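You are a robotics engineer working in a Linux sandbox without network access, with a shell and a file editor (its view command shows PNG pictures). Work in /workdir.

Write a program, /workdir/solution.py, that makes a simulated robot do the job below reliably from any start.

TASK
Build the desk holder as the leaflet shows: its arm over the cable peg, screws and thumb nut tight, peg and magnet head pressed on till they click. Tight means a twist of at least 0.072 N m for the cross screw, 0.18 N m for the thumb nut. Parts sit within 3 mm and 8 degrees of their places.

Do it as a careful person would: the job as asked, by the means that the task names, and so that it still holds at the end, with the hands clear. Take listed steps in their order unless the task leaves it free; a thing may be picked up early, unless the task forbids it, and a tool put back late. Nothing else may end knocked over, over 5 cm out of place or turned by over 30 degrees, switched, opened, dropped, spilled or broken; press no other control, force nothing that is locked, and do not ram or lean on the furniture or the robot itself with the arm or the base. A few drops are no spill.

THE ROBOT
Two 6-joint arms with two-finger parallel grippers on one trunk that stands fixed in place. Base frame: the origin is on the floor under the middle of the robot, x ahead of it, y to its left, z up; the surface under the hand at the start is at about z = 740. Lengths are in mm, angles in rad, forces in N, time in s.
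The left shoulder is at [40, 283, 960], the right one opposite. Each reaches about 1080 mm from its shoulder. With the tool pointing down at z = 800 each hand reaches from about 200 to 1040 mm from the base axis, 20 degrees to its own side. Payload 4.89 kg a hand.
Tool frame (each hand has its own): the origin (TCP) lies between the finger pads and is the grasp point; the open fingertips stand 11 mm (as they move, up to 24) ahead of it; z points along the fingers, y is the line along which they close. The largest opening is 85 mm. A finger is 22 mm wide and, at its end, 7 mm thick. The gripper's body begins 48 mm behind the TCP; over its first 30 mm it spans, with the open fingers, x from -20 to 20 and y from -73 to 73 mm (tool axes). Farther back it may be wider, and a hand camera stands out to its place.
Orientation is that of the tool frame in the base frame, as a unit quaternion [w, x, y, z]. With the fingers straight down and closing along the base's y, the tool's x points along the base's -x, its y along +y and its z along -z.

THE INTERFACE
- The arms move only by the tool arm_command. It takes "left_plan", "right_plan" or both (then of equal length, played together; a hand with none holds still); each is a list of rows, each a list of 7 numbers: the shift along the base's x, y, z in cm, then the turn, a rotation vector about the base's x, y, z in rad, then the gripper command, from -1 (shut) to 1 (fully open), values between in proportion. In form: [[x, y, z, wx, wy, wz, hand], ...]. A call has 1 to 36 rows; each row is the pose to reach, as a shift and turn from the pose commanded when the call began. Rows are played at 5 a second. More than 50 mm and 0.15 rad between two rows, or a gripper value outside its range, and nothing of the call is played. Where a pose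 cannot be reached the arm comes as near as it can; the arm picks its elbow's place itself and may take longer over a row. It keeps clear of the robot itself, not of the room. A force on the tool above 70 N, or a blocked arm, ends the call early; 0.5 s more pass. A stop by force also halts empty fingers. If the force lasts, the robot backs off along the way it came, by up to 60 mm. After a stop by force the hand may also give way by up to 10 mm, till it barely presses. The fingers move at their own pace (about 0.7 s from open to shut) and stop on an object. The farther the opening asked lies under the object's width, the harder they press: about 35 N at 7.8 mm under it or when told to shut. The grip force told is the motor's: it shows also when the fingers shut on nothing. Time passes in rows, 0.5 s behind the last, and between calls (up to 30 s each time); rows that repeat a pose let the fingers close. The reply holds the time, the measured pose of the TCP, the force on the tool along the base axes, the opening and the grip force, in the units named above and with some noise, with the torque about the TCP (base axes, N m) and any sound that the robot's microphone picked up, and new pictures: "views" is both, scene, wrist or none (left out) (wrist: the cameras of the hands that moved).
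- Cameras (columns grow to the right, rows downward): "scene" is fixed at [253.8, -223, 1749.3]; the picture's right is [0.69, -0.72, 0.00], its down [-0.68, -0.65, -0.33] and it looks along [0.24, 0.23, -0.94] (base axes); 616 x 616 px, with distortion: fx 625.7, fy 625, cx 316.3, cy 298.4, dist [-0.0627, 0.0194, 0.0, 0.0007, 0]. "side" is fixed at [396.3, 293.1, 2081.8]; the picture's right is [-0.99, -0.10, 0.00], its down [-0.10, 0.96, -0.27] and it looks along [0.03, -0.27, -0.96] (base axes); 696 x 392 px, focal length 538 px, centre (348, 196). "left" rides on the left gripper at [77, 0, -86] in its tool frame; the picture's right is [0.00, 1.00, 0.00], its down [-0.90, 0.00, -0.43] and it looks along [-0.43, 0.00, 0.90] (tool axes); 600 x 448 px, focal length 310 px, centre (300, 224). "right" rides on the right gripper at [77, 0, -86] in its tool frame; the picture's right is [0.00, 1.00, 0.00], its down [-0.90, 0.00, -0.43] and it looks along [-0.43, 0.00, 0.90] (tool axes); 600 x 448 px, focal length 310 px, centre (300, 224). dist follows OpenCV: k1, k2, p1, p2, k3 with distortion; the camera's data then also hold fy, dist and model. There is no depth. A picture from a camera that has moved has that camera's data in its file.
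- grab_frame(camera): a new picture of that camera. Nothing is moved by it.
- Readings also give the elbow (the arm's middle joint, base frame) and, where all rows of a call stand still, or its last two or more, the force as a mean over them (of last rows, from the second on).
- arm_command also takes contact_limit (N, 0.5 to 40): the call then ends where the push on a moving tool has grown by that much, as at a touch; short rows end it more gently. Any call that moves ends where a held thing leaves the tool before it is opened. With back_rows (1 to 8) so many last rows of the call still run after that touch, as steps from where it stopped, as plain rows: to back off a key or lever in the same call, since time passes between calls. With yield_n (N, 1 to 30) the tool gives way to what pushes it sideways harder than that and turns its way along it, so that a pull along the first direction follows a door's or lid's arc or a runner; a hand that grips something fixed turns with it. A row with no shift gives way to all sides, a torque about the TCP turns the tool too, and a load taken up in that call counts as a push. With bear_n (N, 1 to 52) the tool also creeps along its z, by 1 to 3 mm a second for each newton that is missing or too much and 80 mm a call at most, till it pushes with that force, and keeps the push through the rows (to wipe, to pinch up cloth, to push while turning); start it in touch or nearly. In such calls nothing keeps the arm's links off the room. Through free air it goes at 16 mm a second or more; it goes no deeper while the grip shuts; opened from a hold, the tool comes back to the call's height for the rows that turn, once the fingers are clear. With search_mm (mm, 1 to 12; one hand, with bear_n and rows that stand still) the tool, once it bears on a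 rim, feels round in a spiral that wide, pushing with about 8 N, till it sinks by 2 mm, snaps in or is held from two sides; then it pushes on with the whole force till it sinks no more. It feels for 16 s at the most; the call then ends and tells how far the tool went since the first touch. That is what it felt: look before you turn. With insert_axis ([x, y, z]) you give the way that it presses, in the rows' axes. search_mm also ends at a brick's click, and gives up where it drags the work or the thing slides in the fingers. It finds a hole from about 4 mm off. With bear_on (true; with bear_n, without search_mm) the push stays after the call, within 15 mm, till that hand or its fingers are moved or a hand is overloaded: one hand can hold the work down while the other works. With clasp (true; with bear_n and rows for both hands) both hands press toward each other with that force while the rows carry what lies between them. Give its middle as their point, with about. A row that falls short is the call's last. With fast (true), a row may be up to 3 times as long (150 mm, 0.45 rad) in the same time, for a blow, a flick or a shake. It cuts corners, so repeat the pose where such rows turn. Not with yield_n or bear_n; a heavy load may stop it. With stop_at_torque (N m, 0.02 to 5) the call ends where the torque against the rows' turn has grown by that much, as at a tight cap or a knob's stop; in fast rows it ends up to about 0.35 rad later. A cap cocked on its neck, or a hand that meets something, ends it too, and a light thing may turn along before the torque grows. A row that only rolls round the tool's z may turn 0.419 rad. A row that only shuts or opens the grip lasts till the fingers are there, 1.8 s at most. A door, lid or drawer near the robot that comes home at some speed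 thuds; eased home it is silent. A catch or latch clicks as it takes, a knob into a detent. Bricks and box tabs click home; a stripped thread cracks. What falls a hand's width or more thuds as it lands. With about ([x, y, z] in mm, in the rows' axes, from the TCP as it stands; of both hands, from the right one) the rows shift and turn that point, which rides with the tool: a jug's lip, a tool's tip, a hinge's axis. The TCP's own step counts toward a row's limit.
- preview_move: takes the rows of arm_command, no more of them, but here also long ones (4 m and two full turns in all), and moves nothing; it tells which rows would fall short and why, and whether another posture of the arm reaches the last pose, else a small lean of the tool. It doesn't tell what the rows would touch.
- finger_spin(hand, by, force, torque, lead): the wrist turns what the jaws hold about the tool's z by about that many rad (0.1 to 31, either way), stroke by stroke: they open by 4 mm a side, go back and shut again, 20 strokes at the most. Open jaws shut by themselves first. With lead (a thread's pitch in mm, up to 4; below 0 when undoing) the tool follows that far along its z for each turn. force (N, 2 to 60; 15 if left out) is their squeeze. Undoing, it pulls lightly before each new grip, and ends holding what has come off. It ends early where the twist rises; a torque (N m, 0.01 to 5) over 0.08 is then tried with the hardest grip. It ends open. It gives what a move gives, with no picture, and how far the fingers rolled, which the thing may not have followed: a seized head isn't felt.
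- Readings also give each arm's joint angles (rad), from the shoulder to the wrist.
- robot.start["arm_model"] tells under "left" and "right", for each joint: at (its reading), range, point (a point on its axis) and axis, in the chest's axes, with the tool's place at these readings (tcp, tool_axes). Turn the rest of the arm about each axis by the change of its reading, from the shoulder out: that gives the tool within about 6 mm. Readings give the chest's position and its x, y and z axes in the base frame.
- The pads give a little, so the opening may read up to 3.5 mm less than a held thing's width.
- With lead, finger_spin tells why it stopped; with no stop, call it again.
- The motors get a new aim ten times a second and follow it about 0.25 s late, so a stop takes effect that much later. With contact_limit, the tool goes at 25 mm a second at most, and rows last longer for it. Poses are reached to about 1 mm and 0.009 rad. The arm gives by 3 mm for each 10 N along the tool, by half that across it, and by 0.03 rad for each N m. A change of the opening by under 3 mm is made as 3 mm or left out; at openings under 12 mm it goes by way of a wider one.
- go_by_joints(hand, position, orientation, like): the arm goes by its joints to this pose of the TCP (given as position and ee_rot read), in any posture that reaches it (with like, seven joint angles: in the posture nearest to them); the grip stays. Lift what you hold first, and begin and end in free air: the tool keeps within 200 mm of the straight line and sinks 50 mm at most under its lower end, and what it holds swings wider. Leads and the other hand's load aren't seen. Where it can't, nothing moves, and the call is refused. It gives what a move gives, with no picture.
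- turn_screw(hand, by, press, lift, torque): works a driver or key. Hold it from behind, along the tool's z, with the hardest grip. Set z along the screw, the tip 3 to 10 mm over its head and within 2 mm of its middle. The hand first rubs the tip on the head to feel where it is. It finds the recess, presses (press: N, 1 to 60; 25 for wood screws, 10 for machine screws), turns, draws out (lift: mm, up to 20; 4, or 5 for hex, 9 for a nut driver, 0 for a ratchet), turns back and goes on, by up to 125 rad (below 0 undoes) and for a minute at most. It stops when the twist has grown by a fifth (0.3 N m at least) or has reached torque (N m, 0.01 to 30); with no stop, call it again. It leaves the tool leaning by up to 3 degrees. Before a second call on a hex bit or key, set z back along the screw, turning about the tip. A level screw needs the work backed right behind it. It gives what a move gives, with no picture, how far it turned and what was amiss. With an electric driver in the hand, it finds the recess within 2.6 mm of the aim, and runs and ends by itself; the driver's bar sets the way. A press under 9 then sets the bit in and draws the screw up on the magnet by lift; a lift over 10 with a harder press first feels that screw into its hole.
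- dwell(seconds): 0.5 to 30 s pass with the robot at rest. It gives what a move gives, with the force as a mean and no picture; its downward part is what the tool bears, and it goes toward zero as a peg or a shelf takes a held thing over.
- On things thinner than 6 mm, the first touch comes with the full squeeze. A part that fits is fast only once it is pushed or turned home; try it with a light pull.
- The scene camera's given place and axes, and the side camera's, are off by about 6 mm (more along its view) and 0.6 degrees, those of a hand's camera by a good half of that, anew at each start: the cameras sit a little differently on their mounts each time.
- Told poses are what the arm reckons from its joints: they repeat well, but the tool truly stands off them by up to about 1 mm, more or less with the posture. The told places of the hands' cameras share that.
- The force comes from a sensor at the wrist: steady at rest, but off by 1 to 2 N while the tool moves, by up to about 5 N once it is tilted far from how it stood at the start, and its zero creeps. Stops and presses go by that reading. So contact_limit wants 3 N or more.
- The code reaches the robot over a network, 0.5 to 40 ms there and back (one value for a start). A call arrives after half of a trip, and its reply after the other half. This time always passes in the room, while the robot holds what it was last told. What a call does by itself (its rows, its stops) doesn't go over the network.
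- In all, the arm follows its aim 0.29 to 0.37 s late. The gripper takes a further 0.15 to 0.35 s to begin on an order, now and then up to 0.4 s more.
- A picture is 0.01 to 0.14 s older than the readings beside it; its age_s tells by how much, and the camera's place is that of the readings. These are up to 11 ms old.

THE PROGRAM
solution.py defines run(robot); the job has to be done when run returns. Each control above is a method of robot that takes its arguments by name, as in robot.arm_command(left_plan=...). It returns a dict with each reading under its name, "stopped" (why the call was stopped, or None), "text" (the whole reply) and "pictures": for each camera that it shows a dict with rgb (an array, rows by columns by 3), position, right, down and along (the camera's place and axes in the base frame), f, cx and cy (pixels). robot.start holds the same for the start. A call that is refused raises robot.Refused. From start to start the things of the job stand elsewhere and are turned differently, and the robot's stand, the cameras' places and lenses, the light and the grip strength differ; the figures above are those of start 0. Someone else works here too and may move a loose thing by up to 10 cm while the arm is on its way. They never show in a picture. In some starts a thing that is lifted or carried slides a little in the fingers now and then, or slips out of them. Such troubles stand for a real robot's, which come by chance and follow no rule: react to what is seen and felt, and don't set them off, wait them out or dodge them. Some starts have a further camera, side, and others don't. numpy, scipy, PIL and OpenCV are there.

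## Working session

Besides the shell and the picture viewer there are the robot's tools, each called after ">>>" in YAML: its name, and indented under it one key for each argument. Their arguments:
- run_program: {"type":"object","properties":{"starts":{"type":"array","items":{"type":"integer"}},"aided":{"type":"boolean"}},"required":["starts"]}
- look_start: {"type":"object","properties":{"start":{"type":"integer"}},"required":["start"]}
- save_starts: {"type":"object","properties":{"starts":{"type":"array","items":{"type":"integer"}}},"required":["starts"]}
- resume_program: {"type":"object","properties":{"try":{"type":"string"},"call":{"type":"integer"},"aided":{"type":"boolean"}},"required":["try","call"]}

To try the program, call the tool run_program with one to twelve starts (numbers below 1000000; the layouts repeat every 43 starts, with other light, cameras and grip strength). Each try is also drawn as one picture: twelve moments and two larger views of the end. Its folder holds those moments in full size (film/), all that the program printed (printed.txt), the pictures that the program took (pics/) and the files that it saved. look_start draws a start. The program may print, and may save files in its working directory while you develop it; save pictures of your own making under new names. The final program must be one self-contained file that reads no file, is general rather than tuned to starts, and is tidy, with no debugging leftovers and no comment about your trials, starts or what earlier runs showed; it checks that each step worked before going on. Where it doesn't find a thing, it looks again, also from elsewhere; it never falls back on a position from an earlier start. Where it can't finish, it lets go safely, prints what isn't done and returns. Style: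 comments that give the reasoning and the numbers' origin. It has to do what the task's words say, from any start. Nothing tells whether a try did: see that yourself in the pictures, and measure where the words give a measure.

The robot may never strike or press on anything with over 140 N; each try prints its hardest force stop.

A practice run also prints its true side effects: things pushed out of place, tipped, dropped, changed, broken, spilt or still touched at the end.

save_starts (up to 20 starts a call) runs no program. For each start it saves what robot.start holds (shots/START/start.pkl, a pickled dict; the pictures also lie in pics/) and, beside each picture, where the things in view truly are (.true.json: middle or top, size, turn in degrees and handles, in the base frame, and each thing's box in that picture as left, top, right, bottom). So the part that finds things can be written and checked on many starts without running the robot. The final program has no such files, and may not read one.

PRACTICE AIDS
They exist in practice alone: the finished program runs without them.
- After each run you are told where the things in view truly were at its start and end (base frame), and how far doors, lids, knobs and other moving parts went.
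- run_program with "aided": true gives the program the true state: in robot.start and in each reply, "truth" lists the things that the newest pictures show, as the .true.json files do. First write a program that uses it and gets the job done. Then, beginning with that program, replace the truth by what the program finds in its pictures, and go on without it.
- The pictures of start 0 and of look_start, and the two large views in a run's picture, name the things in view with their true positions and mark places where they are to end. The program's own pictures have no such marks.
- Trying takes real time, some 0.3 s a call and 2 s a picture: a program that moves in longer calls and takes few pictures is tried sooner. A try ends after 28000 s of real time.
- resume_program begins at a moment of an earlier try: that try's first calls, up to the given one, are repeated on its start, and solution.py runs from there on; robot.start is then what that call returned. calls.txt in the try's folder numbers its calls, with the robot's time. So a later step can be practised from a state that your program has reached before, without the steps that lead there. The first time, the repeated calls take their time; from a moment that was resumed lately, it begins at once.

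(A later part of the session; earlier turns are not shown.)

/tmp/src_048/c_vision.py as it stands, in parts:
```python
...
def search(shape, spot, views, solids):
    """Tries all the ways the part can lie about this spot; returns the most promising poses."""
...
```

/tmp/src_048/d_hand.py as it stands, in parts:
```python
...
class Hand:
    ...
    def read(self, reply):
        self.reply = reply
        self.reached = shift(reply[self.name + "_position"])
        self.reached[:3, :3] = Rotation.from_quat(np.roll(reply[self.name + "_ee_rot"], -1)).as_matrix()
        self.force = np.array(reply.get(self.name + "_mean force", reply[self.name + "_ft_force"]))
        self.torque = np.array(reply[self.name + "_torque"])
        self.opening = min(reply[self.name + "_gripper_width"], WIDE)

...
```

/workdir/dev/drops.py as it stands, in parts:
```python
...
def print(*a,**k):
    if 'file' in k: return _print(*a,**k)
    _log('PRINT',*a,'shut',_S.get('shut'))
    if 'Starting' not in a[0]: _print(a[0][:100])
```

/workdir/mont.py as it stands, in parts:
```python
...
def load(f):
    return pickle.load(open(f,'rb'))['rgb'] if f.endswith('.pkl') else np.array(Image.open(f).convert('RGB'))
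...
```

```bash
cd /workdir && cat dev/log.py; cat dev/yaws.py; cat dev/turns.py; cat dev/ed.py
```

```text
# ======== dev logging ========
import pickle as _pk, time as _time, traceback as _tb
_LOG=open('log.txt','w'); _S={'t':0,'truth':{},'n':0}
np.set_printoptions(suppress=True,precision=2,linewidth=200)
def _log(*a): print('%5.0f'%_S['t'],*a,file=_LOG,flush=True)
def _show(T,sh=None):
    if T is None: return 'None'
    p=T[:3,3] if sh is None else apply(T,sh.middle)
    return '(%.1f %.1f %.1f t%.1f y%.1f)'%(*p,degrees_between(T[:3,2],Z),np.degrees(np.arctan2(T[1,0],T[0,0])))
def _att(T):
    a=np.degrees(attitude(T)); return '[%.0f %.0f %.0f lean %.0f %.0f spin %.0f]'%(*T[:3,3],*a)
def _f(x):
    if isinstance(x,Fit): return 'fit%s s%.2f m%d'%(_show(x.pose),x.share,x.merit)
    if isinstance(x,Plan): return 'plan %s pick%s put%s open%d grip%s/%s final=%d'%(x.hand.name,_att(x.pose@x.hold),_att(x.goal@x.hold),x.opening,np.round(x.grip.point),'%.1f w%.1f a%.1f'%(x.grip.past,x.grip.width,apply(inv(x.hold),x.grip.point)[0]),x.final)
    if isinstance(x,Part): return x.name
    if isinstance(x,View): return 'v%d'%x.n
    if isinstance(x,np.ndarray) and x.shape==(4,4): return _show(x)
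    if isinstance(x,(list,tuple)): return '['+' '.join(map(_f,x))+']'
    if isinstance(x,float): return '%.2f'%x
    return '' if callable(x) else str(x)
def _wrap(cls,name,args=True,extra=None):
    f=getattr(cls,name)
    def g(self,*a,**k):
        try: r=f(self,*a,**k)
        except (Retry,GiveUp) as e: _log('!!',name,type(e).__name__,str(e)[:200],'v%d'%_S['n'],_f(_FL[-4:]) if name=='measure' else ''); raise
        _log(name,_f(a if args is True else a[:args]),'->',_f(r),extra(self) if extra else ''); return r
    setattr(cls,name,g)
class _Spy:
    def __init__(s,r): s.r=r; s.start=r.start; s.Refused=r.Refused; s.k=0
    def __getattr__(s,n):
        def f(**k):
            r=getattr(s.r,n)(**k); s.k+=1; _S['k']=s.k; _S['t']=r.get('t',_S['t']); _S['last']=r.get('truth')
            ex=[l[:330] for l in r['text'].split('\n') if not l.startswith(('left_','right_','chest','t:','every row','stops so far')) and 'joints allow' not in l]
            if n=='preview_move' and ex: _log('   preview',ex[0][:130])
            elif n not in('grab_frame','preview_move','dwell') and (ex or 'bear_n' in k or n!='arm_command'):
                h=k.get('hand') or ('left' if 'left_plan' in k else 'right')
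                _log('   #%d'%s.k,n[:9],{a:b for a,b in k.items() if 'plan' not in a and n=='arm_command'},'p',r[h+'_position'],'F',r[h+'_ft_force'],'T',r[h+'_torque'][2],'w',r[h+'_gripper_width'],['touch' if 'changed by as much' in e else e.split('; the commanded')[0].replace('the right tool went since the first touch','went') for e in ex])
            return r
        return f
_take=Camera.take
def _take2(self,picture,tool,opening):
    v=_take(self,picture,tool,opening); _S['n']+=1; v.n=_S['n']; _S['seen']=_S['last']
    _pk.dump(dict(picture={**picture,'rgb':None},png=cv2.imencode('.png',picture['rgb'])[1],call=_S['k'],hand=_S['job'].hand.name,opening=opening,pallet=self.pallet,error=self.error,mount=self.told_mount,cast=self.cast,truth=_S['last'],poses=[p.pose for p in _S['job'].parts],base=_S['job'].base.pose,held=_S['job'].held,leaflet=(_S['job'].leaflet.pose,_S['job'].leaflet.half)),open('v%d.pkl'%v.n,'wb'))
    return v
Camera.take=_take2
_init=Job.__init__
def _init2(self,r): _S['job']=self; _init(self,r)
Job.__init__=_init2
_hi=Hand.home_in
def _hi2(self,target,*a,**k):
    r=_hi(self,target,*a,**k); _log('   home_in err',(self.tool-target)[:3,3],rotation_vector(self.tool@inv(target))*1e3); return r
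Hand.home_in=_hi2
_ch=Job.check_hold
def _ch2(self,view,*a,**k):
    b=self.held; r=_ch(self,view,*a,**k); _log('check_hold',_f(view),'d',(self.held-b)[:3,3],np.degrees(rotation_vector(self.held@inv(b))),_f(r)); return r
Job.check_hold=_ch2
_at=Job.attempt
def _at2(self,name,*a):
    _log('=====',name,'#%d'%_S.get('k',0),'cpu %.0f'%_time.process_time()); return _at(self,name,*a)
Job.attempt=_at2
_wrap(Bench,'calibrate',extra=lambda s:(s.hand.name,len(s.hand.camera.sightings),s.hand.camera.pallet[:3,3],s.hand.camera.unknowns[:3]))
_wrap(Bench,'survey',extra=lambda s:_show(s.leaflet.pose))
for _n,_a in (('candidates',1),('plan',1)): _wrap(Bench,_n,_a,lambda s:'v%d'%_S['n'])
_wrap(Job,'pick',1,lambda s:'v%d %s w%.1f'%(_S['n'],_show(s.load.pose),s.hand.opening))
for _n,_a in (('lower',0),('set_down',0)): _wrap(Job,_n,_a)
_fit=fit; _FL=[]
def fit(*a,**k):
    r=_fit(*a,**k); _FL.append(r); del _FL[:-40]; return r
_wrap(Job,'track',True,lambda s:_f(_FL[-2:] if _FL[-1].pose[2,3]>1 else _FL[-1:]))
_me=Job.measure
def _me2(self,p):
    n=_S['n']; r=_me(self,p)
    if _S['n']>n: F=_FL[-32:-1] if r<99 else _FL[-31:]; _log('measure [%s] -> %.2f'%(p.name,r),_f([max(F[:4],key=lambda f:f.merit),max(F[4:],key=lambda f:f.merit)]),'v%d'%_S['n'],_tr(p))
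    return r
Job.measure=_me2
def _tr(p):
    P=inv(_S['job'].hand.camera.pallet)
    return 'true'+''.join('(%.0f %.0f %.0f t%d)'%(*apply(P,t['centre']),t['tilt']) for t in _S['seen'] or [] if t['name'].endswith(p.name))
_in=Bench.inspect
def _in2(self,p,v):
    r=_in(self,p,v); _log('inspect [%s] ->'%p.name,r and 'mid%s s%.2f'%(_show(r.pose,p.shape),r.share),'v%d'%_S['n'],_tr(p)); return r
Bench.inspect=_in2
_ft=find_tip
def find_tip(v,t):
    r=_ft(v,t); _log('find_tip',_f(v),r,'held',_S['job'].held[:3,3]); return r
_wrap(Hand,'feel',0,lambda s:s.tool[:3,3])
_sk=Hand.skill
def _sk2(self,name,**k):
    r=_sk(self,name,**k); j=_S['job']
    if name=='turn_screw': _log('   screw in tool',apply(inv(self.tool),j.driver.place[:3,3]),_att(self.tool))
    return r
Hand.skill=_sk2
_print=print
def print(*a,**k):
    if 'file' not in k: _log('PRINT',*a); a=[str(x)[:110] for x in a]
    _print(*a,**k)
_run=run
def run(robot):
    try: _run(_Spy(robot))
    except Exception: _log(_tb.format_exc()); print(_tb.format_exc()[-700:])
    _log('end cpu %.0f'%_time.process_time())
import glob,re,sys,pickle
for r in sorted(sum((glob.glob('runs/'+a) for a in sys.argv[1:]),[])):
    N=len(glob.glob(r+'/v*.pkl')); seq={-1:[],1:[]}; col=None
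    for n in range(1,N+1):
        T=pickle.load(open(f'{r}/v{n}.pkl','rb'))['truth'] or []
        for t in T:
            if t['name'].endswith('column') and t['centre'][2]==824: col=t
        for t in T:
            if col and t['name'].endswith('screw') and abs(t['centre'][0]-col['centre'][0])<3 and abs(abs(d:=t['centre'][1]-col['centre'][1])-29)<3:
                s=seq[1 if d>0 else -1]; e=(int(t['centre'][2]),int(t['yaw']))
                if not s or s[-1]!=e: s.append(e)
    out=[]
    for k in (1,-1):
        lo=[y for z,y in seq[k] if z>=767]; hi=[y for z,y in seq[k] if z<=763]
        out.append('%4s'%((hi[-1]-lo[-1])%360 if lo and hi else '?'))
    print(r[5:8],r[-2:],*out,end=' ; ')
import glob,re,sys
for r in sorted(sum((glob.glob('runs/'+a) for a in sys.argv[1:]),[])):
    out=[]
    for l in open(r+'/log.txt'):
        if 'turn_scre' in l and '#' in l:
            t=re.search(r'turned: (\S+?)\'',l); T=re.search(r' T (\S+)',l)[1]
            rest=re.sub(r"\['turned: \S+?'",'',l[l.rindex(' w ')+8:].strip())
            out.append('%.1f'%float(t[1]) + (' TW(%s)|'%T if 'twist has grown' in l else rest[:50] if len(rest)>2 else ''))
    print(r[5:8],r[-2:],*out)
def sub(f,a,b):
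    s=open(f).read(); assert s.count(a)==1,(a,s.count(a)); open(f,'w').write(s.replace(a,b))
def span(f,a,b,new):
    s=open(f).read(); assert s.count(a)==1,(a,s.count(a)); i=s.index(a); j=s.index(b,i+1) if b else len(s); open(f,'w').write(s[:i]+new+s[j:])
G,T,V,H,B,J=['/workdir/src/'+n+'.py' for n in ('a_geometry','b_things','c_vision','d_hand','e_bench','f_job')]
```

```bash
cd /workdir && ls runs/050_start18 | grep -v pkl; grep -n "turn_scre" runs/050_start18/log.txt | cut -c1-260; sed -n '/#384 /,/#480/p' runs/050_start18/log.txt | cut -c1-260 | head -60
```

```text
calls.txt
film
film.png
log.txt
pics
printed.txt
solution.py
99: 1659    #321 turn_scre {} p [600.0, 50.0, 950.2] F [0.2, -0.4, -0.9] T 0.02 w 29.3 ['turned: 14.364']
102: 1724    #326 turn_scre {} p [599.6, 49.8, 948.7] F [0.2, -0.8, -0.3] T 0.01 w 29.3 ['turned: 6.65']
105: 1788    #331 turn_scre {} p [600.0, 50.8, 942.7] F [-0.4, -1.7, 0.7] T -0.12 w 29.3 ['turned: 5.847', 'stopped: the twist has grown']
121: 1906    #374 turn_scre {} p [599.6, -8.4, 949.8] F [0.0, -0.5, -1.2] T 0.02 w 29.3 ['turned: 13.666']
124: 1966    #379 turn_scre {} p [600.3, -8.5, 949.1] F [-0.5, -1.3, -0.9] T 0.02 w 29.3 ['turned: 8.221']
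127: 2024    #384 turn_scre {} p [599.9, -8.9, 942.3] F [0.3, -1.9, 0.3] T 0.05 w 29.3 ['turned: 7.854', 'stopped: the twist has grown']
 2024    #384 turn_scre {} p [599.9, -8.9, 942.3] F [0.3, -1.9, 0.3] T 0.05 w 29.3 ['turned: 7.854', 'stopped: the twist has grown']
 2024    screw in tool [  0.24   0.   168.52] [65 -30 191 lean 0 -0 spin -160]
 2027 feel [] -> [0.07 0.05] [ 65.26 -29.52 190.52]
 2031 feel [] -> [0.06 0.05] [ 65.26 -29.52 190.52]
 2035 feel [] -> [-0.27  0.16] [ 65.26 -29.52 190.52]
 2039 feel [] -> [0.09 0.09] [ 65.26 -29.62 190.52]
 2044 feel [] -> [0.41 0.12] [ 65.26 -29.52 190.52]
 2048 feel [] -> [-0.08  0.13] [ 65.26 -29.52 190.52]
 2052 feel [] -> [-0.47  0.15] [ 65.26 -29.52 190.52]
 2056 feel [] -> [-0.47  0.19] [ 65.26 -29.52 190.52]
 2060 feel [] -> [-0.25  0.16] [ 65.26 -29.52 190.52]
 2065 feel [] -> [-0.28  0.19] [ 65.26 -29.52 190.52]
 2069 feel [] -> [-0.17  0.22] [ 65.26 -29.52 190.52]
 2073 feel [] -> [-0.11  0.24] [ 65.26 -29.52 190.52]
 2077 feel [] -> [0.4  0.26] [ 65.26 -29.52 190.52]
 2082 feel [] -> [-0.98  0.26] [ 65.36 -29.52 190.52]
 2086 feel [] -> [-0.6   0.28] [ 65.36 -29.52 190.52]
 2090 feel [] -> [0.12 0.3 ] [ 66.06 -29.52 190.52]
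 2094 feel [] -> [0.22 0.32] [ 66.26 -29.02 190.52]
 2098 feel [] -> [-0.    0.32] [ 65.46 -29.12 190.52]
 2103 feel [] -> [-0.58  0.35] [ 65.06 -29.22 190.42]
 2107 feel [] -> [0.47 0.38] [ 65.76 -29.92 190.52]
 2111 feel [] -> [0.28 0.43] [ 65.46 -29.42 190.52]
 2115 feel [] -> [-0.07  0.4 ] [ 64.46 -30.62 190.52]
 2120 feel [] -> [0.08 0.33] [ 63.86 -31.32 190.42]
 2133    #478 arm_comma {} p [599.2, -10.5, 943.0] F [-0.2, 0.3, -0.3] T 0.04 w 29.3 ['left hand out of reach, approached as far as the arm can: row 13 (row 13: joint 6 at its end (1 is at the shoulder); short by 1.0 mm and 0.122 rad)']
 2136 feel [] -> [-0.18  0.04] [ 64.26 -30.92 191.22]
 2140 feel [] -> [0.11 0.03] [ 65.56 -30.12 190.92]
 2145 feel [] -> [-0.06  0.02] [ 63.96 -30.42 192.02]
 2149 feel [] -> [-0.08  0.04] [ 63.86 -30.32 194.12]
 2153 feel [] -> [-1.04  0.02] [ 64.46 -30.41 196.52]
 2157 feel [] -> [-0.93  0.04] [ 64.66 -30.61 198.32]
 2182 check_hold v56 d [-0.   -0.1  -0.01] [ 0.03  0.   -0.  ] fit(19.7 255.9 87.5 t0.2 y0.1) s0.69 m131
 2186 feel [] -> [0.01 0.05] [ 19.4  255.08 263.42]
 2188    home_in err [-0.7  -0.36 -0.15] [ 3.88 -2.36  2.82]
 2195 lower [] -> -0.55 
 2198    #515 arm_comma {'contact_limit': 3} p [553.9, 272.9, 931.1] F [0.8, 0.2, 0.0] T 0.05 w 29.3 ['touch']
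 2200    #516 arm_comma {'contact_limit': 3} p [553.5, 276.1, 931.4] F [0.8, -2.5, -1.4] T 0.01 w 29.3 ['touch']
 2206 set_down [] -> None 
 2214 inspect [screwdriver] -> mid(22.0 255.8 102.0 t1.5 y-0.0) s0.78 v58 true(22 259 102 t87)
 2221 track [column [v59 v60]] -> None [fit(39.8 -0.1 0.0 t0.0 y0.1) s0.72 m660 fit(65.4 -0.1 9.0 t0.0 y0.1) s0.63 m1002]
 2221 measure [screw] -> -4.12 [fit(67.0 27.4 10.1 t29.8 y102.3) s0.35 m35 fit(67.7 24.0 7.6 t35.0 y100.9) s0.45 m66] v60 true(65 -30 12 t0)(65 28 11 t0)
 2229 track [column [v61 v62]] -> None [fit(40.0 0.3 0.0 t0.0 y0.4) s0.82 m853 fit(65.3 0.4 9.0 t0.0 y0.3) s0.70 m1188]
 2229 measure [screw] -> -3.53 [fit(63.9 -19.5 16.1 t75.0 y-87.5) s0.34 m33 fit(64.4 -19.9 11.7 t58.6 y-88.7) s0.41 m49] v62 true(65 -30 12 t0)(65 28 11 t0)
 2229 ===== sliding the foot cover on #544 cpu 102
 2238 inspect [foot cover] -> mid(-30.1 79.5 11.2 t8.0 y169.9) s0.81 v64 true(-30 78 12 t8)
 2238 plan [foot cover] -> plan left pick[10 75 35 lean -3 23 spin -12] put[65 -41 37 lean 25 0 spin -90] open49 grip[-33   0   9]/2.5 w35.0 a0.0 final=1 v64
 2255 !! pick Retry the foot cover is no longer where it was v65 
 2255 PRINT Starting over with sliding the foot cover on: the foot cover is no longer where it was
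 2263 inspect [foot cover] -> None v67 true(-110 130 7 t0)
 2263 candidates [foot cover] -> [fit(-109.4 131.3 0.0 t0.0 y-4.9) s0.86 m1026] v67
 2276 inspect [foot cover] -> mid(-109.3 131.0 7.0 t0.0 y175.0) s0.78 v69 true(-110 130 7 t0)
 2276 plan [foot cover] -> plan left pick[-68 127 28 lean 2 25 spin -5] put[65 -41 37 lean 25 0 spin -90] open49 grip[-33   0   9]/2.5 w35.0 a0.0 final=1 v69
 2299 feel [] -> [ 1.08 -0.05] [-67.74 127.62  51.92]
 2303    home_in err [ 0.25 -0.11  0.08] [ 1.7   1.42 -2.18]
 2306 pick [foot cover] -> None v70 (-110.0 131.0 0.0 t0.0 y174.9) w34.8
 2322 check_hold v71 d [ 0.    0.17 -0.3 ] [0.01 0.1  0.01] fit(65.1 -0.1 149.1 t0.1 y90.2) s0.85 m419
 2326 feel [] -> [0.49 0.03] [ 65.54 -41.83 177.03]
 2326 track [column [v71]] -> None [fit(39.9 -0.3 0.0 t0.0 y0.4) s0.92 m105 fit(65.1 -0.2 9.0 t0.0 y0.3) s0.00 m0]
 2328    home_in err [0.42 0.19 0.31] [-0.6   0.44 -1.53]
```

```bash
cd /workdir && head -5 runs/050_start18/calls.txt | cut -c1-250; wc -l runs/050_start18/calls.txt; grep -n "turn_screw" runs/050_start18/calls.txt | cut -c1-200
```

```text
1 3.6 s arm_command
2 5.1 s arm_command
3 7.2 s arm_command
4 7.3 s grab_frame
5 8.1 s preview_move
1467 runs/050_start18/calls.txt
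995:995 1658.7 s turn_screw
1000:1000 1724.4 s turn_screw
1005:1005 1788.0 s turn_screw
1048:1048 1906.5 s turn_screw
1053:1053 1966.3 s turn_screw
1058:1058 2023.5 s turn_screw
```

```bash
cd /workdir && sed -n '95,127p' runs/050_start18/log.txt | cut -c1-200
```

```text
 1591 feel [] -> [-0.19  0.03] [ 65.62  29.21 214.73]
 1591 track [screw [v53]] -> None [fit(40.4 0.3 0.0 t0.0 y-0.2) s0.87 m408]
 1594    home_in err [0.07 0.07 0.14] [-3.71 -2.48 -1.67]
 1597 feel [] -> [0.45 0.02] [ 65.72  29.2  203.13]
 1659    #321 turn_scre {} p [600.0, 50.0, 950.2] F [0.2, -0.4, -0.9] T 0.02 w 29.3 ['turned: 14.364']
 1659    screw in tool [ -0.35   0.44 176.33] [65 29 198 lean 0 -0 spin -150]
 1663 feel [] -> [0.01 0.02] [ 65.42  29.6  201.53]
 1724    #326 turn_scre {} p [599.6, 49.8, 948.7] F [0.2, -0.8, -0.3] T 0.01 w 29.3 ['turned: 6.65']
 1724    screw in tool [  0.41   0.84 174.83] [65 29 197 lean 0 -0 spin -156]
 1729 feel [] -> [-1.07  0.02] [ 65.02  29.19 199.73]
 1788    #331 turn_scre {} p [600.0, 50.8, 942.7] F [-0.4, -1.7, 0.7] T -0.12 w 29.3 ['turned: 5.847', 'stopped: the twist has grown']
 1788    screw in tool [ -0.83   0.29 168.83] [65 30 191 lean -0 -0 spin -125]
 1791 feel [] -> [ 0.47 -0.08] [ 65.12  30.19 190.73]
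 1795 feel [] -> [-0.08 -0.  ] [ 65.12  30.19 190.73]
 1800 feel [] -> [-0.68  0.03] [ 65.12  30.09 192.33]
 1804 feel [] -> [-0.76  0.04] [ 65.22  30.09 194.63]
 1808 feel [] -> [-0.26  0.02] [ 65.12  29.99 196.33]
 1812 feel [] -> [-0.05  0.01] [ 65.42  29.79 198.43]
 1829 check_hold v54 d [-0.    0.17 -0.  ] [-0.04  0.    0.  ] fit(26.3 -19.3 40.8 t0.2 y0.5) s0.75 m146
 1832 feel [] -> [-0.8   0.04] [ 25.46 -19.44 217.09]
 1832 find_tip v54 0.0 held [  0.18   0.1  175.89]
 1838 check_hold v55 d [ 0.   -0.07 -0.  ] [ 0.03  0.   -0.  ] fit(64.9 -29.2 39.0 t0.1 y0.4) s0.77 m153
 1841 feel [] -> [-0.66  0.05] [ 64.06 -29.4  214.82]
 1841 track [screw [v55]] -> None [fit(40.6 0.7 0.0 t0.0 y0.0) s0.90 m420]
 1844    home_in err [-0.08  0.27 -0.06] [-1.6  -4.42  8.82]
 1847 feel [] -> [-0.59  0.04] [ 65.16 -28.31 202.82]
 1906    #374 turn_scre {} p [599.6, -8.4, 949.8] F [0.0, -0.5, -1.2] T 0.02 w 29.3 ['turned: 13.666']
 1906    screw in tool [  0.38   0.38 176.02] [65 -29 198 lean 0 -0 spin -150]
 1911 feel [] -> [-0.85  0.01] [ 64.86 -28.81 200.72]
 1966    #379 turn_scre {} p [600.3, -8.5, 949.1] F [-0.5, -1.3, -0.9] T 0.02 w 29.3 ['turned: 8.221']
 1966    screw in tool [  0.05   0.34 175.32] [65 -29 197 lean 0 0 spin -158]
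 1970 feel [] -> [-0.95  0.  ] [ 65.56 -29.11 199.92]
 2024    #384 turn_scre {} p [599.9, -8.9, 942.3] F [0.3, -1.9, 0.3] T 0.05 w 29.3 ['turned: 7.854', 'stopped: the twist has grown']
```

```bash
cd /workdir && cat > dev/frees.py <<'EOF'
import glob,re,sys
for r in sorted(sum((glob.glob('runs/'+a) for a in sys.argv[1:]),[])):
    try: L=open(r+'/log.txt').read().split('\n')
    except FileNotFoundError: continue
    for i,l in enumerate(L):
        if 'turn_scre' in l and 'twist has grown' in l:
            z=[x for x in L[max(0,i-4):i] if ' feel ' in x]
            g=lambda x:[float(v) for v in re.search(r'-> \[(.*?)\]',x)[1].split()]
            zero=g(z[-1])[1] if z else None
            seq=[]
            for x in L[i+2:]:
                if ' feel ' not in x: break
                seq.append(g(x)[1])
            sp=re.search(r'spin (-?\d+)',L[i+1])
            print(r[5:8],r[-2:],'spin',sp and sp[1],'zero',zero,'T',re.search(r' T (\S+)',l)[1],'|',*['%d'%round(100*s) for s in seq])
EOF
python3 dev/frees.py '03[2-9]*' '04*' '05*' | cut -c1-170
```

```text
034 38 spin -53 zero 0.01 T 0.02 | 1 2 2 1 2
034 38 spin 44 zero 0.01 T 0.02 | 2 1 0 0 1
034 44 spin 54 zero 0.01 T 0.02 | 2 1 2 1 1
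034 45 spin -140 zero -0.01 T 0.0 | -10 -10 -7 -8 -7 -5 -5 -5 -5 -5 -4 -2 -3 -3 -2
034 45 spin 45 zero -0.03 T -0.02 | -1 -3 -2 -2 -1
034 48 spin 39 zero -0.03 T -0.01 | -1 -2 -2 -2 -2
034 48 spin -57 zero -0.05 T -0.04 | -3 -4 -5 -4 -3
034 51 spin -136 zero -0.01 T -0.18 | -8 -5 -1 0 -1 1 0
034 51 spin -5 zero -0.02 T -0.19 | -6 -7 -1 -1 -2 -1 -2
034 54 spin 14 zero 0.0 T -0.01 | -1 -1 -1 -1 -2
034 54 spin -62 zero -0.02 T 0.0 | 0 0 -1 -1 0
034 57 spin -85 zero 0.01 T 0.02 | 2 0 1 1 1
034 57 spin 16 zero 0.01 T 0.03 | 3 1 1 1 1
036 56 spin 55 zero -0.01 T 0.01 | 1 0 1 0 1
036 56 spin -75 zero -0.03 T -0.01 | 0 0 0 -1 -2
036 58 spin -53 zero -0.02 T -0.02 | 0 -1 0 0 -2
036 58 spin 97 zero -0.01 T 0.0 | 1 -1 0 -1 -2
036 59 spin -85 zero -0.01 T 0.0 | -2 -1 -1 -1 0
036 59 spin 87 zero -0.02 T -0.18 | -9 -9 -8 0 -1 -3 -3 -3
036 60 spin 101 zero -0.04 T -0.01 | -1 -3 -2 -1 -2 -3
036 60 spin 96 zero -0.01 T -0.02 | -1 -2 -2 -2 -2
036 61 spin 28 zero -0.02 T -0.02 | -2 -1 -2 -1 -3 -2
036 61 spin -57 zero -0.02 T -0.01 | -1 -1 -1 -1 -2
036 62 spin 33 zero -0.02 T -0.18 | -10 -8 -7 -7 -6 -5 -4 -1 -1 -1 -1 -1
036 62 spin 20 zero 0.01 T 0.01 | 2 0 -1 1 0
036 63 spin 37 zero -0.01 T 0.01 | 0 0 0 0 0
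036 63 spin 8 zero -0.01 T 0.0 | 0 -1 0 -1 0 -2
036 64 spin 34 zero 0.01 T 0.0 | 0 -1 0 -2 -1
036 64 spin -85 zero 0.01 T 0.01 | 2 1 1 1 1
036 65 spin 66 zero -0.01 T -0.03 | -2 0 0 -1 -1
036 65 spin -101 zero 0.0 T 0.0 | 0 -2 0 -3 -2
036 66 spin -29 zero -0.02 T 0.01 | 2 1 0 0 0
036 66 spin 35 zero -0.0 T 0.02 | 2 1 0 1 0
036 67 spin -13 zero -0.01 T -0.01 | 0 0 -1 -1 0
036 67 spin 53 zero 0.0 T -0.01 | 0 0 0 -1 -1
036 68 spin -109 zero 0.0 T -0.01 | 0 0 0 -1 0
036 68 spin 96 zero -0.02 T 0.0 | 1 0 -1 -2 -2
039 71 spin 81 zero -0.02 T 0.0 | 0 -2 -2 -2 -3
039 71 spin 42 zero -0.02 T 0.01 | 0 -1 -2 -1 -1
039 72 spin 7 zero -0.01 T -0.02 | -1 -2 -2 -1 -2
039 72 spin 96 zero -0.02 T -0.02 | -1 -2 -2 -3 -2
039 73 spin -63 zero 0.02 T 0.05 | 5 4 1 3 1 4
039 73 spin 37 zero 0.04 T 0.03 | 4 2 2 2 1
039 74 spin 126 zero -0.01 T -0.01 | -1 -2 -2 -2 -2
039 74 spin 4 zero -0.04 T -0.03 | -3 -3 -3 -3 -1 -3
039 75 spin 81 zero -0.01 T -0.01 | 0 -1 -1 -2 -3
039 75 spin 46 zero -0.02 T -0.02 | -2 -2 -2 -2 -3
039 76 spin -104 zero -0.01 T -0.01 | 0 -1 -2 -1 -2
039 76 spin 61 zero -0.02 T -0.01 | 0 -1 0 -1 -1 -2
039 77 spin 95 zero -0.01 T 0.0 | 0 -1 -1 0 -2
039 77 spin 4 zero -0.01 T 0.0 | -1 0 0 -2 -1
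039 78 spin 96 zero 0.01 T 0.02 | 3 0 -1 2 0
039 78 spin -11 zero 0.01 T 0.01 | 2 3 2 2 2
039 79 spin -99 zero -0.01 T -0.19 | -2 -2 -3 0 -1
039 79 spin 91 zero -0.01 T -0.03 | -3 -2 -2 -2 0
039 80 spin 18 zero 0.0 T 0.0 | 2 0 2 1 0
039 80 spin -104 zero 0.0 T -0.17 | -8 -7 -7 -5 -6 -1 1 2 1 1
039 81 spin 29 zero 0.01 T 0.0 | 1 0 1 0 0
039 81 spin 4 zero 0.0 T -0.17 | -9 -5 -7 -6 -7 -6 -6 -5 -2 0 1 0 1
039 82 spin -82 zero -0.01 T 0.0 | 0 -2 -3 -2 -2 -2
039 82 spin 36 zero -0.03 T 0.0 | -1 -2 -2 -2 -4
041 57 spin -53 zero -0.01 T 0.01 | -1 -1 -1 -1 -2
041 57 spin -146 zero -0.02 T -0.2 | -10 -11 -7 -7 -8 -8 -9 -5
041 78 spin 14 zero -0.01 T -0.11 | 0 1 0 1 1
041 78 spin -12 zero 0.02 T 0.02 | 3 2 2 2 2 3
041 78 spin -22 zero 0.03 T 0.01 | 2 2 2 2 1 1 1 2 2 2 1
042 86 spin 141 zero -0.01 T 0.0 | -1 -1 -2 -1 0
042 86 spin 5 zero -0.0 T -0.01 | 0 1 -1 -2 0 -3
042 87 spin 124 zero -0.01 T -0.18 | -1 -1 -1 -1 -1
042 87 spin -7 zero -0.02 T 0.0 | -1 -1 0 -2 -1
042 88 spin -137 zero -0.02 T -0.01 | -1 -2 -3 -3 -3
042 88 spin -76 zero -0.01 T 0.0 | 0 1 -1 1 0 0
042 89 spin 19 zero 0.02 T 0.01 | 2 1 0 1 2
042 89 spin 96 zero 0.0 T -0.01 | 0 0 0 -2 0
042 90 spin 52 zero -0.01 T 0.01 | 2 1 0 -2 -1
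042 90 spin 95 zero -0.01 T 0.01 | 0 -1 0 -1 -2
042 91 spin -32 zero -0.01 T -0.01 | -2 -2 -1 -1 -2
042 91 spin 93 zero -0.02 T -0.01 | -1 -1 -2 -2 -3
042 92 spin 53 zero -0.0 T 0.0 | 0 -1 0 -1 0
042 92 spin 35 zero -0.01 T 0.0 | 0 0 -1 -1 -1 -1
042 93 spin -162 zero 0.0 T 0.0 | 0 0 -1 -2 -3
042 93 spin 8 zero 0.0 T 0.0 | -1 0 0 1 0
042 94 spin -91 zero 0.0 T -0.01 | -1 -1 0 0 -1 0
042 94 spin 21 zero -0.02 T 0.0 | 1 0 -1 -1 -1 -2
042 95 spin -38 zero 0.0 T 0.03 | 2 2 1 0 1
042 95 spin 53 zero 0.02 T 0.04 | 3 3 2 2 2
042 96 spin -94 zero -0.01 T 0.0 | 1 -1 -2 -1 -1
042 96 spin -164 zero -0.01 T -0.01 | 1 -1 -1 -1 -3
042 97 spin 39 zero 0.02 T -0.17 | -7 -8 -7 -4 -3 0 0 0 1 1
042 97 spin 93 zero 0.01 T 0.04 | -8 -8 -6 -3 1 1 1 1
050 18 spin -125 zero 0.02 T -0.12 | -8 0 3 4 2 1
050 18 spin -160 zero 0.0 T 0.05 | 5 5 16 9 12 13 15 19 16 19 22 24 26 26 28 30 32 32 35 38 43 40 33
051 28 spin -21 zero -0.03 T -0.04 | -3 -4 -4 -3 -4
051 28 spin 69 zero -0.04 T -0.03 | -3 -5 -4 -5 -5 -5
```

```bash
cd /workdir && python3 dev/yaws.py '034*' '036*' '039*' '041*' '042*' '05*'; echo; python3 - <<'EOF'
import pickle
T=pickle.load(open('/workdir/runs/050_start18/v60.pkl','rb'))['truth']
for t in T:
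    if 'screw' in t['name']: print(t)
EOF
```

```text
034 38  118  120 ; 034 44  122    ? ; 034 45  128  118 ; 034 48  122  118 ; 034 49    ?    ? ; 034 51  207  133 ; 034 54  120  117 ; 034 57  120  113 ; 036 56  121  174 ; 036 58  120  119 ; 036 59  117  119 ; 036 60  121  117 ; 036 61  121  118 ; 036 62  124  121 ; 036 63  122  120 ; 036 64  123  120 ; 036 65  121  118 ; 036 66  122  119 ; 036 67  123  119 ; 036 68  124  120 ; 039 71  122  120 ; 039 72  122  118 ; 039 73  121  116 ; 039 74  123  118 ; 039 75  117  120 ; 039 76  123  117 ; 039 77  121  119 ; 039 78  118  118 ; 039 79  117  111 ; 039 80  120  122 ; 039 81  112  125 ; 039 82  124  118 ; 041 57  120  124 ; 041 78  117  108 ; 042 86  120  119 ; 042 87  118  117 ; 042 88  122  116 ; 042 89  122  120 ; 042 90  122  116 ; 042 91  120  117 ; 042 92  121  119 ; 042 93  120  118 ; 042 94  120  119 ; 042 95  121  116 ; 042 96  158  120 ; 042 97  125  119 ; 050 18  120    ? ; 051 28  123  120 ; 
{'name': 'cross screw', 'centre': [600.0, -9.0, 764.0], 'size': [9.0, 9.0, 14.0], 'yaw': -27.0, 'tilt': 0, 'foot_top_z': [757.0, 771.0]}
{'name': 'cross screw', 'centre': [600.0, 49.0, 763.0], 'size': [9.0, 9.0, 14.0], 'yaw': 155.0, 'tilt': 0, 'foot_top_z': [756.0, 770.0]}
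{'name': 'cross screwdriver', 'centre': [556.0, 280.0, 854.0], 'size': [204.0, 34.0, 31.0], 'yaw': 117.0, 'tilt': 87, 'foot_top_z': [751.0, 958.0], 'handles': [[558.0, 276.0, 911.0]]}
```

```bash
cd /workdir && cat build.sh; ls dev; cat dev/x7.py | head -60; tail -30 runs/050_start18/printed.txt | cut -c1-250
```

```text
#!/bin/sh
# ./build.sh  -> with logging ; ./build.sh final -> clean
cd /workdir
if [ "$1" = final ]; then cat src/*.py > solution.py; else cat src/*.py dev/log.py $1 > solution.py; fi
python3 -c "import runpy; runpy.run_path('solution.py')" ; rm -f log.txt; wc -l solution.py
base.py
cal.py
cal11.npy
clean_038.py
clean_045.py
cyc.py
drops.py
e1.py
e2.py
e3.py
e3h.py
e4.py
e5.py
ed.py
ends.py
finds.py
frees.py
geo.py
heights.py
holds.py
inj.py
insp.py
lib.py
log.py
mc.py
mcs.py
meas.py
prev.py
reg.py
regcmp.py
slide.py
stat2.py
turns.py
why.py
x1.py
x2.py
x3.py
x4.py
x5.py
x6.py
x7.py
yaws.py
_st=Job.steps
_rng=np.random.default_rng()
def _place(self,p,x,y):
    share=self.locate(p); g=shift(x,y,12)@turn(Z,_rng.uniform(0,360))
    plan=self.plan(p,self.holds(p),[(0,g@turn(Z,a),False) for a in range(0,360,30)])
    if not plan: _log('NOPLACE',p.name); p.skip=1; return
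    p.skip=0; self.pick(p,plan,share); self.bring_over(0); self.lower(past=12); self.release(); _log('INJECT',p.name,x,y)
def _forget(self,ps):
    for p in ps: p.pose=None
    self.survey()
def _clear(self,p):
    if p.skip: return
    share=self.locate(p); _log('FOUND',p.name,_show(p.pose,p.shape),'s%.2f'%share,_tr(p),'v%d'%_S['n'])
    plan=self.plan(p,self.holds(p),self.stopovers(p,[(0,np.eye(4))]))
    if not plan: _log('NOPLAN',p.name); plan=self.plan_clearing(p)
    if not plan: self.nudge(p); raise Retry('nudged')
    self.pick(p,plan,share); self.set_down()

def _spot(kind):
    u=_rng.uniform; side=_rng.choice((-1,1))
    if kind==0: return (40+side*u(52,90),u(-80,80)) if u()<.5 else (u(-38,118),side*u(54,92))
    if kind==1: return (u(148,172),u(-300,300)) if u()<.5 else (u(-150,150),side*u(298,322))
    c=[(-20,120),(-20,170),(19.5,255),(-40,-130),(40,-130),(88,-130)][_rng.integers(6)]; a=u(0,7)
    return c+u(20,55)*np.array((np.cos(a),np.sin(a)))
def _place2(self,p,kind):
    share=self.locate(p); plan=None; n=0
    while not plan and n<6:
        x,y=_spot(kind); g=shift(x,y,12 if kind==0 else 2)@turn(Z,_rng.uniform(0,360)); sk=apply(g,p.shape.skin)
        if distances(self.things(p)+RESTS,sk).min()<2 or distances(NEST[1:2],sk*(1,1,0)+8*Z).min()<1: continue
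        n+=1; plan=self.plan(p,self.holds(p),[(0,g@s,False) for s in p.shape.spins])
    if not plan: _log('NOPLACE',p.name); p.skip=1; return
    p.skip=0; self.pick(p,plan,share); self.bring_over(0); self.lower(past=16); self.release(); _log('INJECT',p.name,round(x),round(y))
def _st2(self):
    s=_st(self)[:1]; P=[self.peg,self.nut,self.head,self.cover,self.column]; o=_rng.integers(3)
    for k in range(3):
        for i,p in enumerate(P): s.append(('place',lambda p=p,kind=(i+k+o)%3:_place2(self,p,kind)))
        s.append(('forget',lambda:_forget(self,P)))
        for p in (self.peg,self.column,self.cover,self.nut,self.head): s.append(('clear '+p.name,lambda p=p:_clear(self,p)))
    return s
Job.steps=_st2
Starting over with sliding the foot cover on: the foot cover is no longer where it was
The desk holder is built.
```

```bash
cd /workdir && ls runs | head -30 | tr '\n' ' '; grep -l "stop_at_torque" runs/*/solution.py | head; for f in $(grep -l "stop_at_torque" runs/*/solution.py | head -4); do d=$(dirname $f); echo "== $d"; wc $d/printed.txt; done
```

```text
003_start3 004_start11 005_start11 006_start11 007_start11 008_start11 009_start11 010_start11 011_start11 012_start10 012_start18 012_start22 012_start25 012_start35 012_start4 012_start7 012_start9 013_start10 013_start18 013_start22 013_start25 013_start35 013_start4 013_start7 013_start9 014_start4 015_start10 015_start11 015_start22 015_start3 runs/008_start11/solution.py
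runs/009_start11/solution.py
runs/010_start11/solution.py
runs/011_start11/solution.py
== runs/008_start11
  50  527 3028 runs/008_start11/printed.txt
== runs/009_start11
  35  486 2615 runs/009_start11/printed.txt
== runs/010_start11
  46  778 3926 runs/010_start11/printed.txt
== runs/011_start11
  55 1152 5624 runs/011_start11/printed.txt
```

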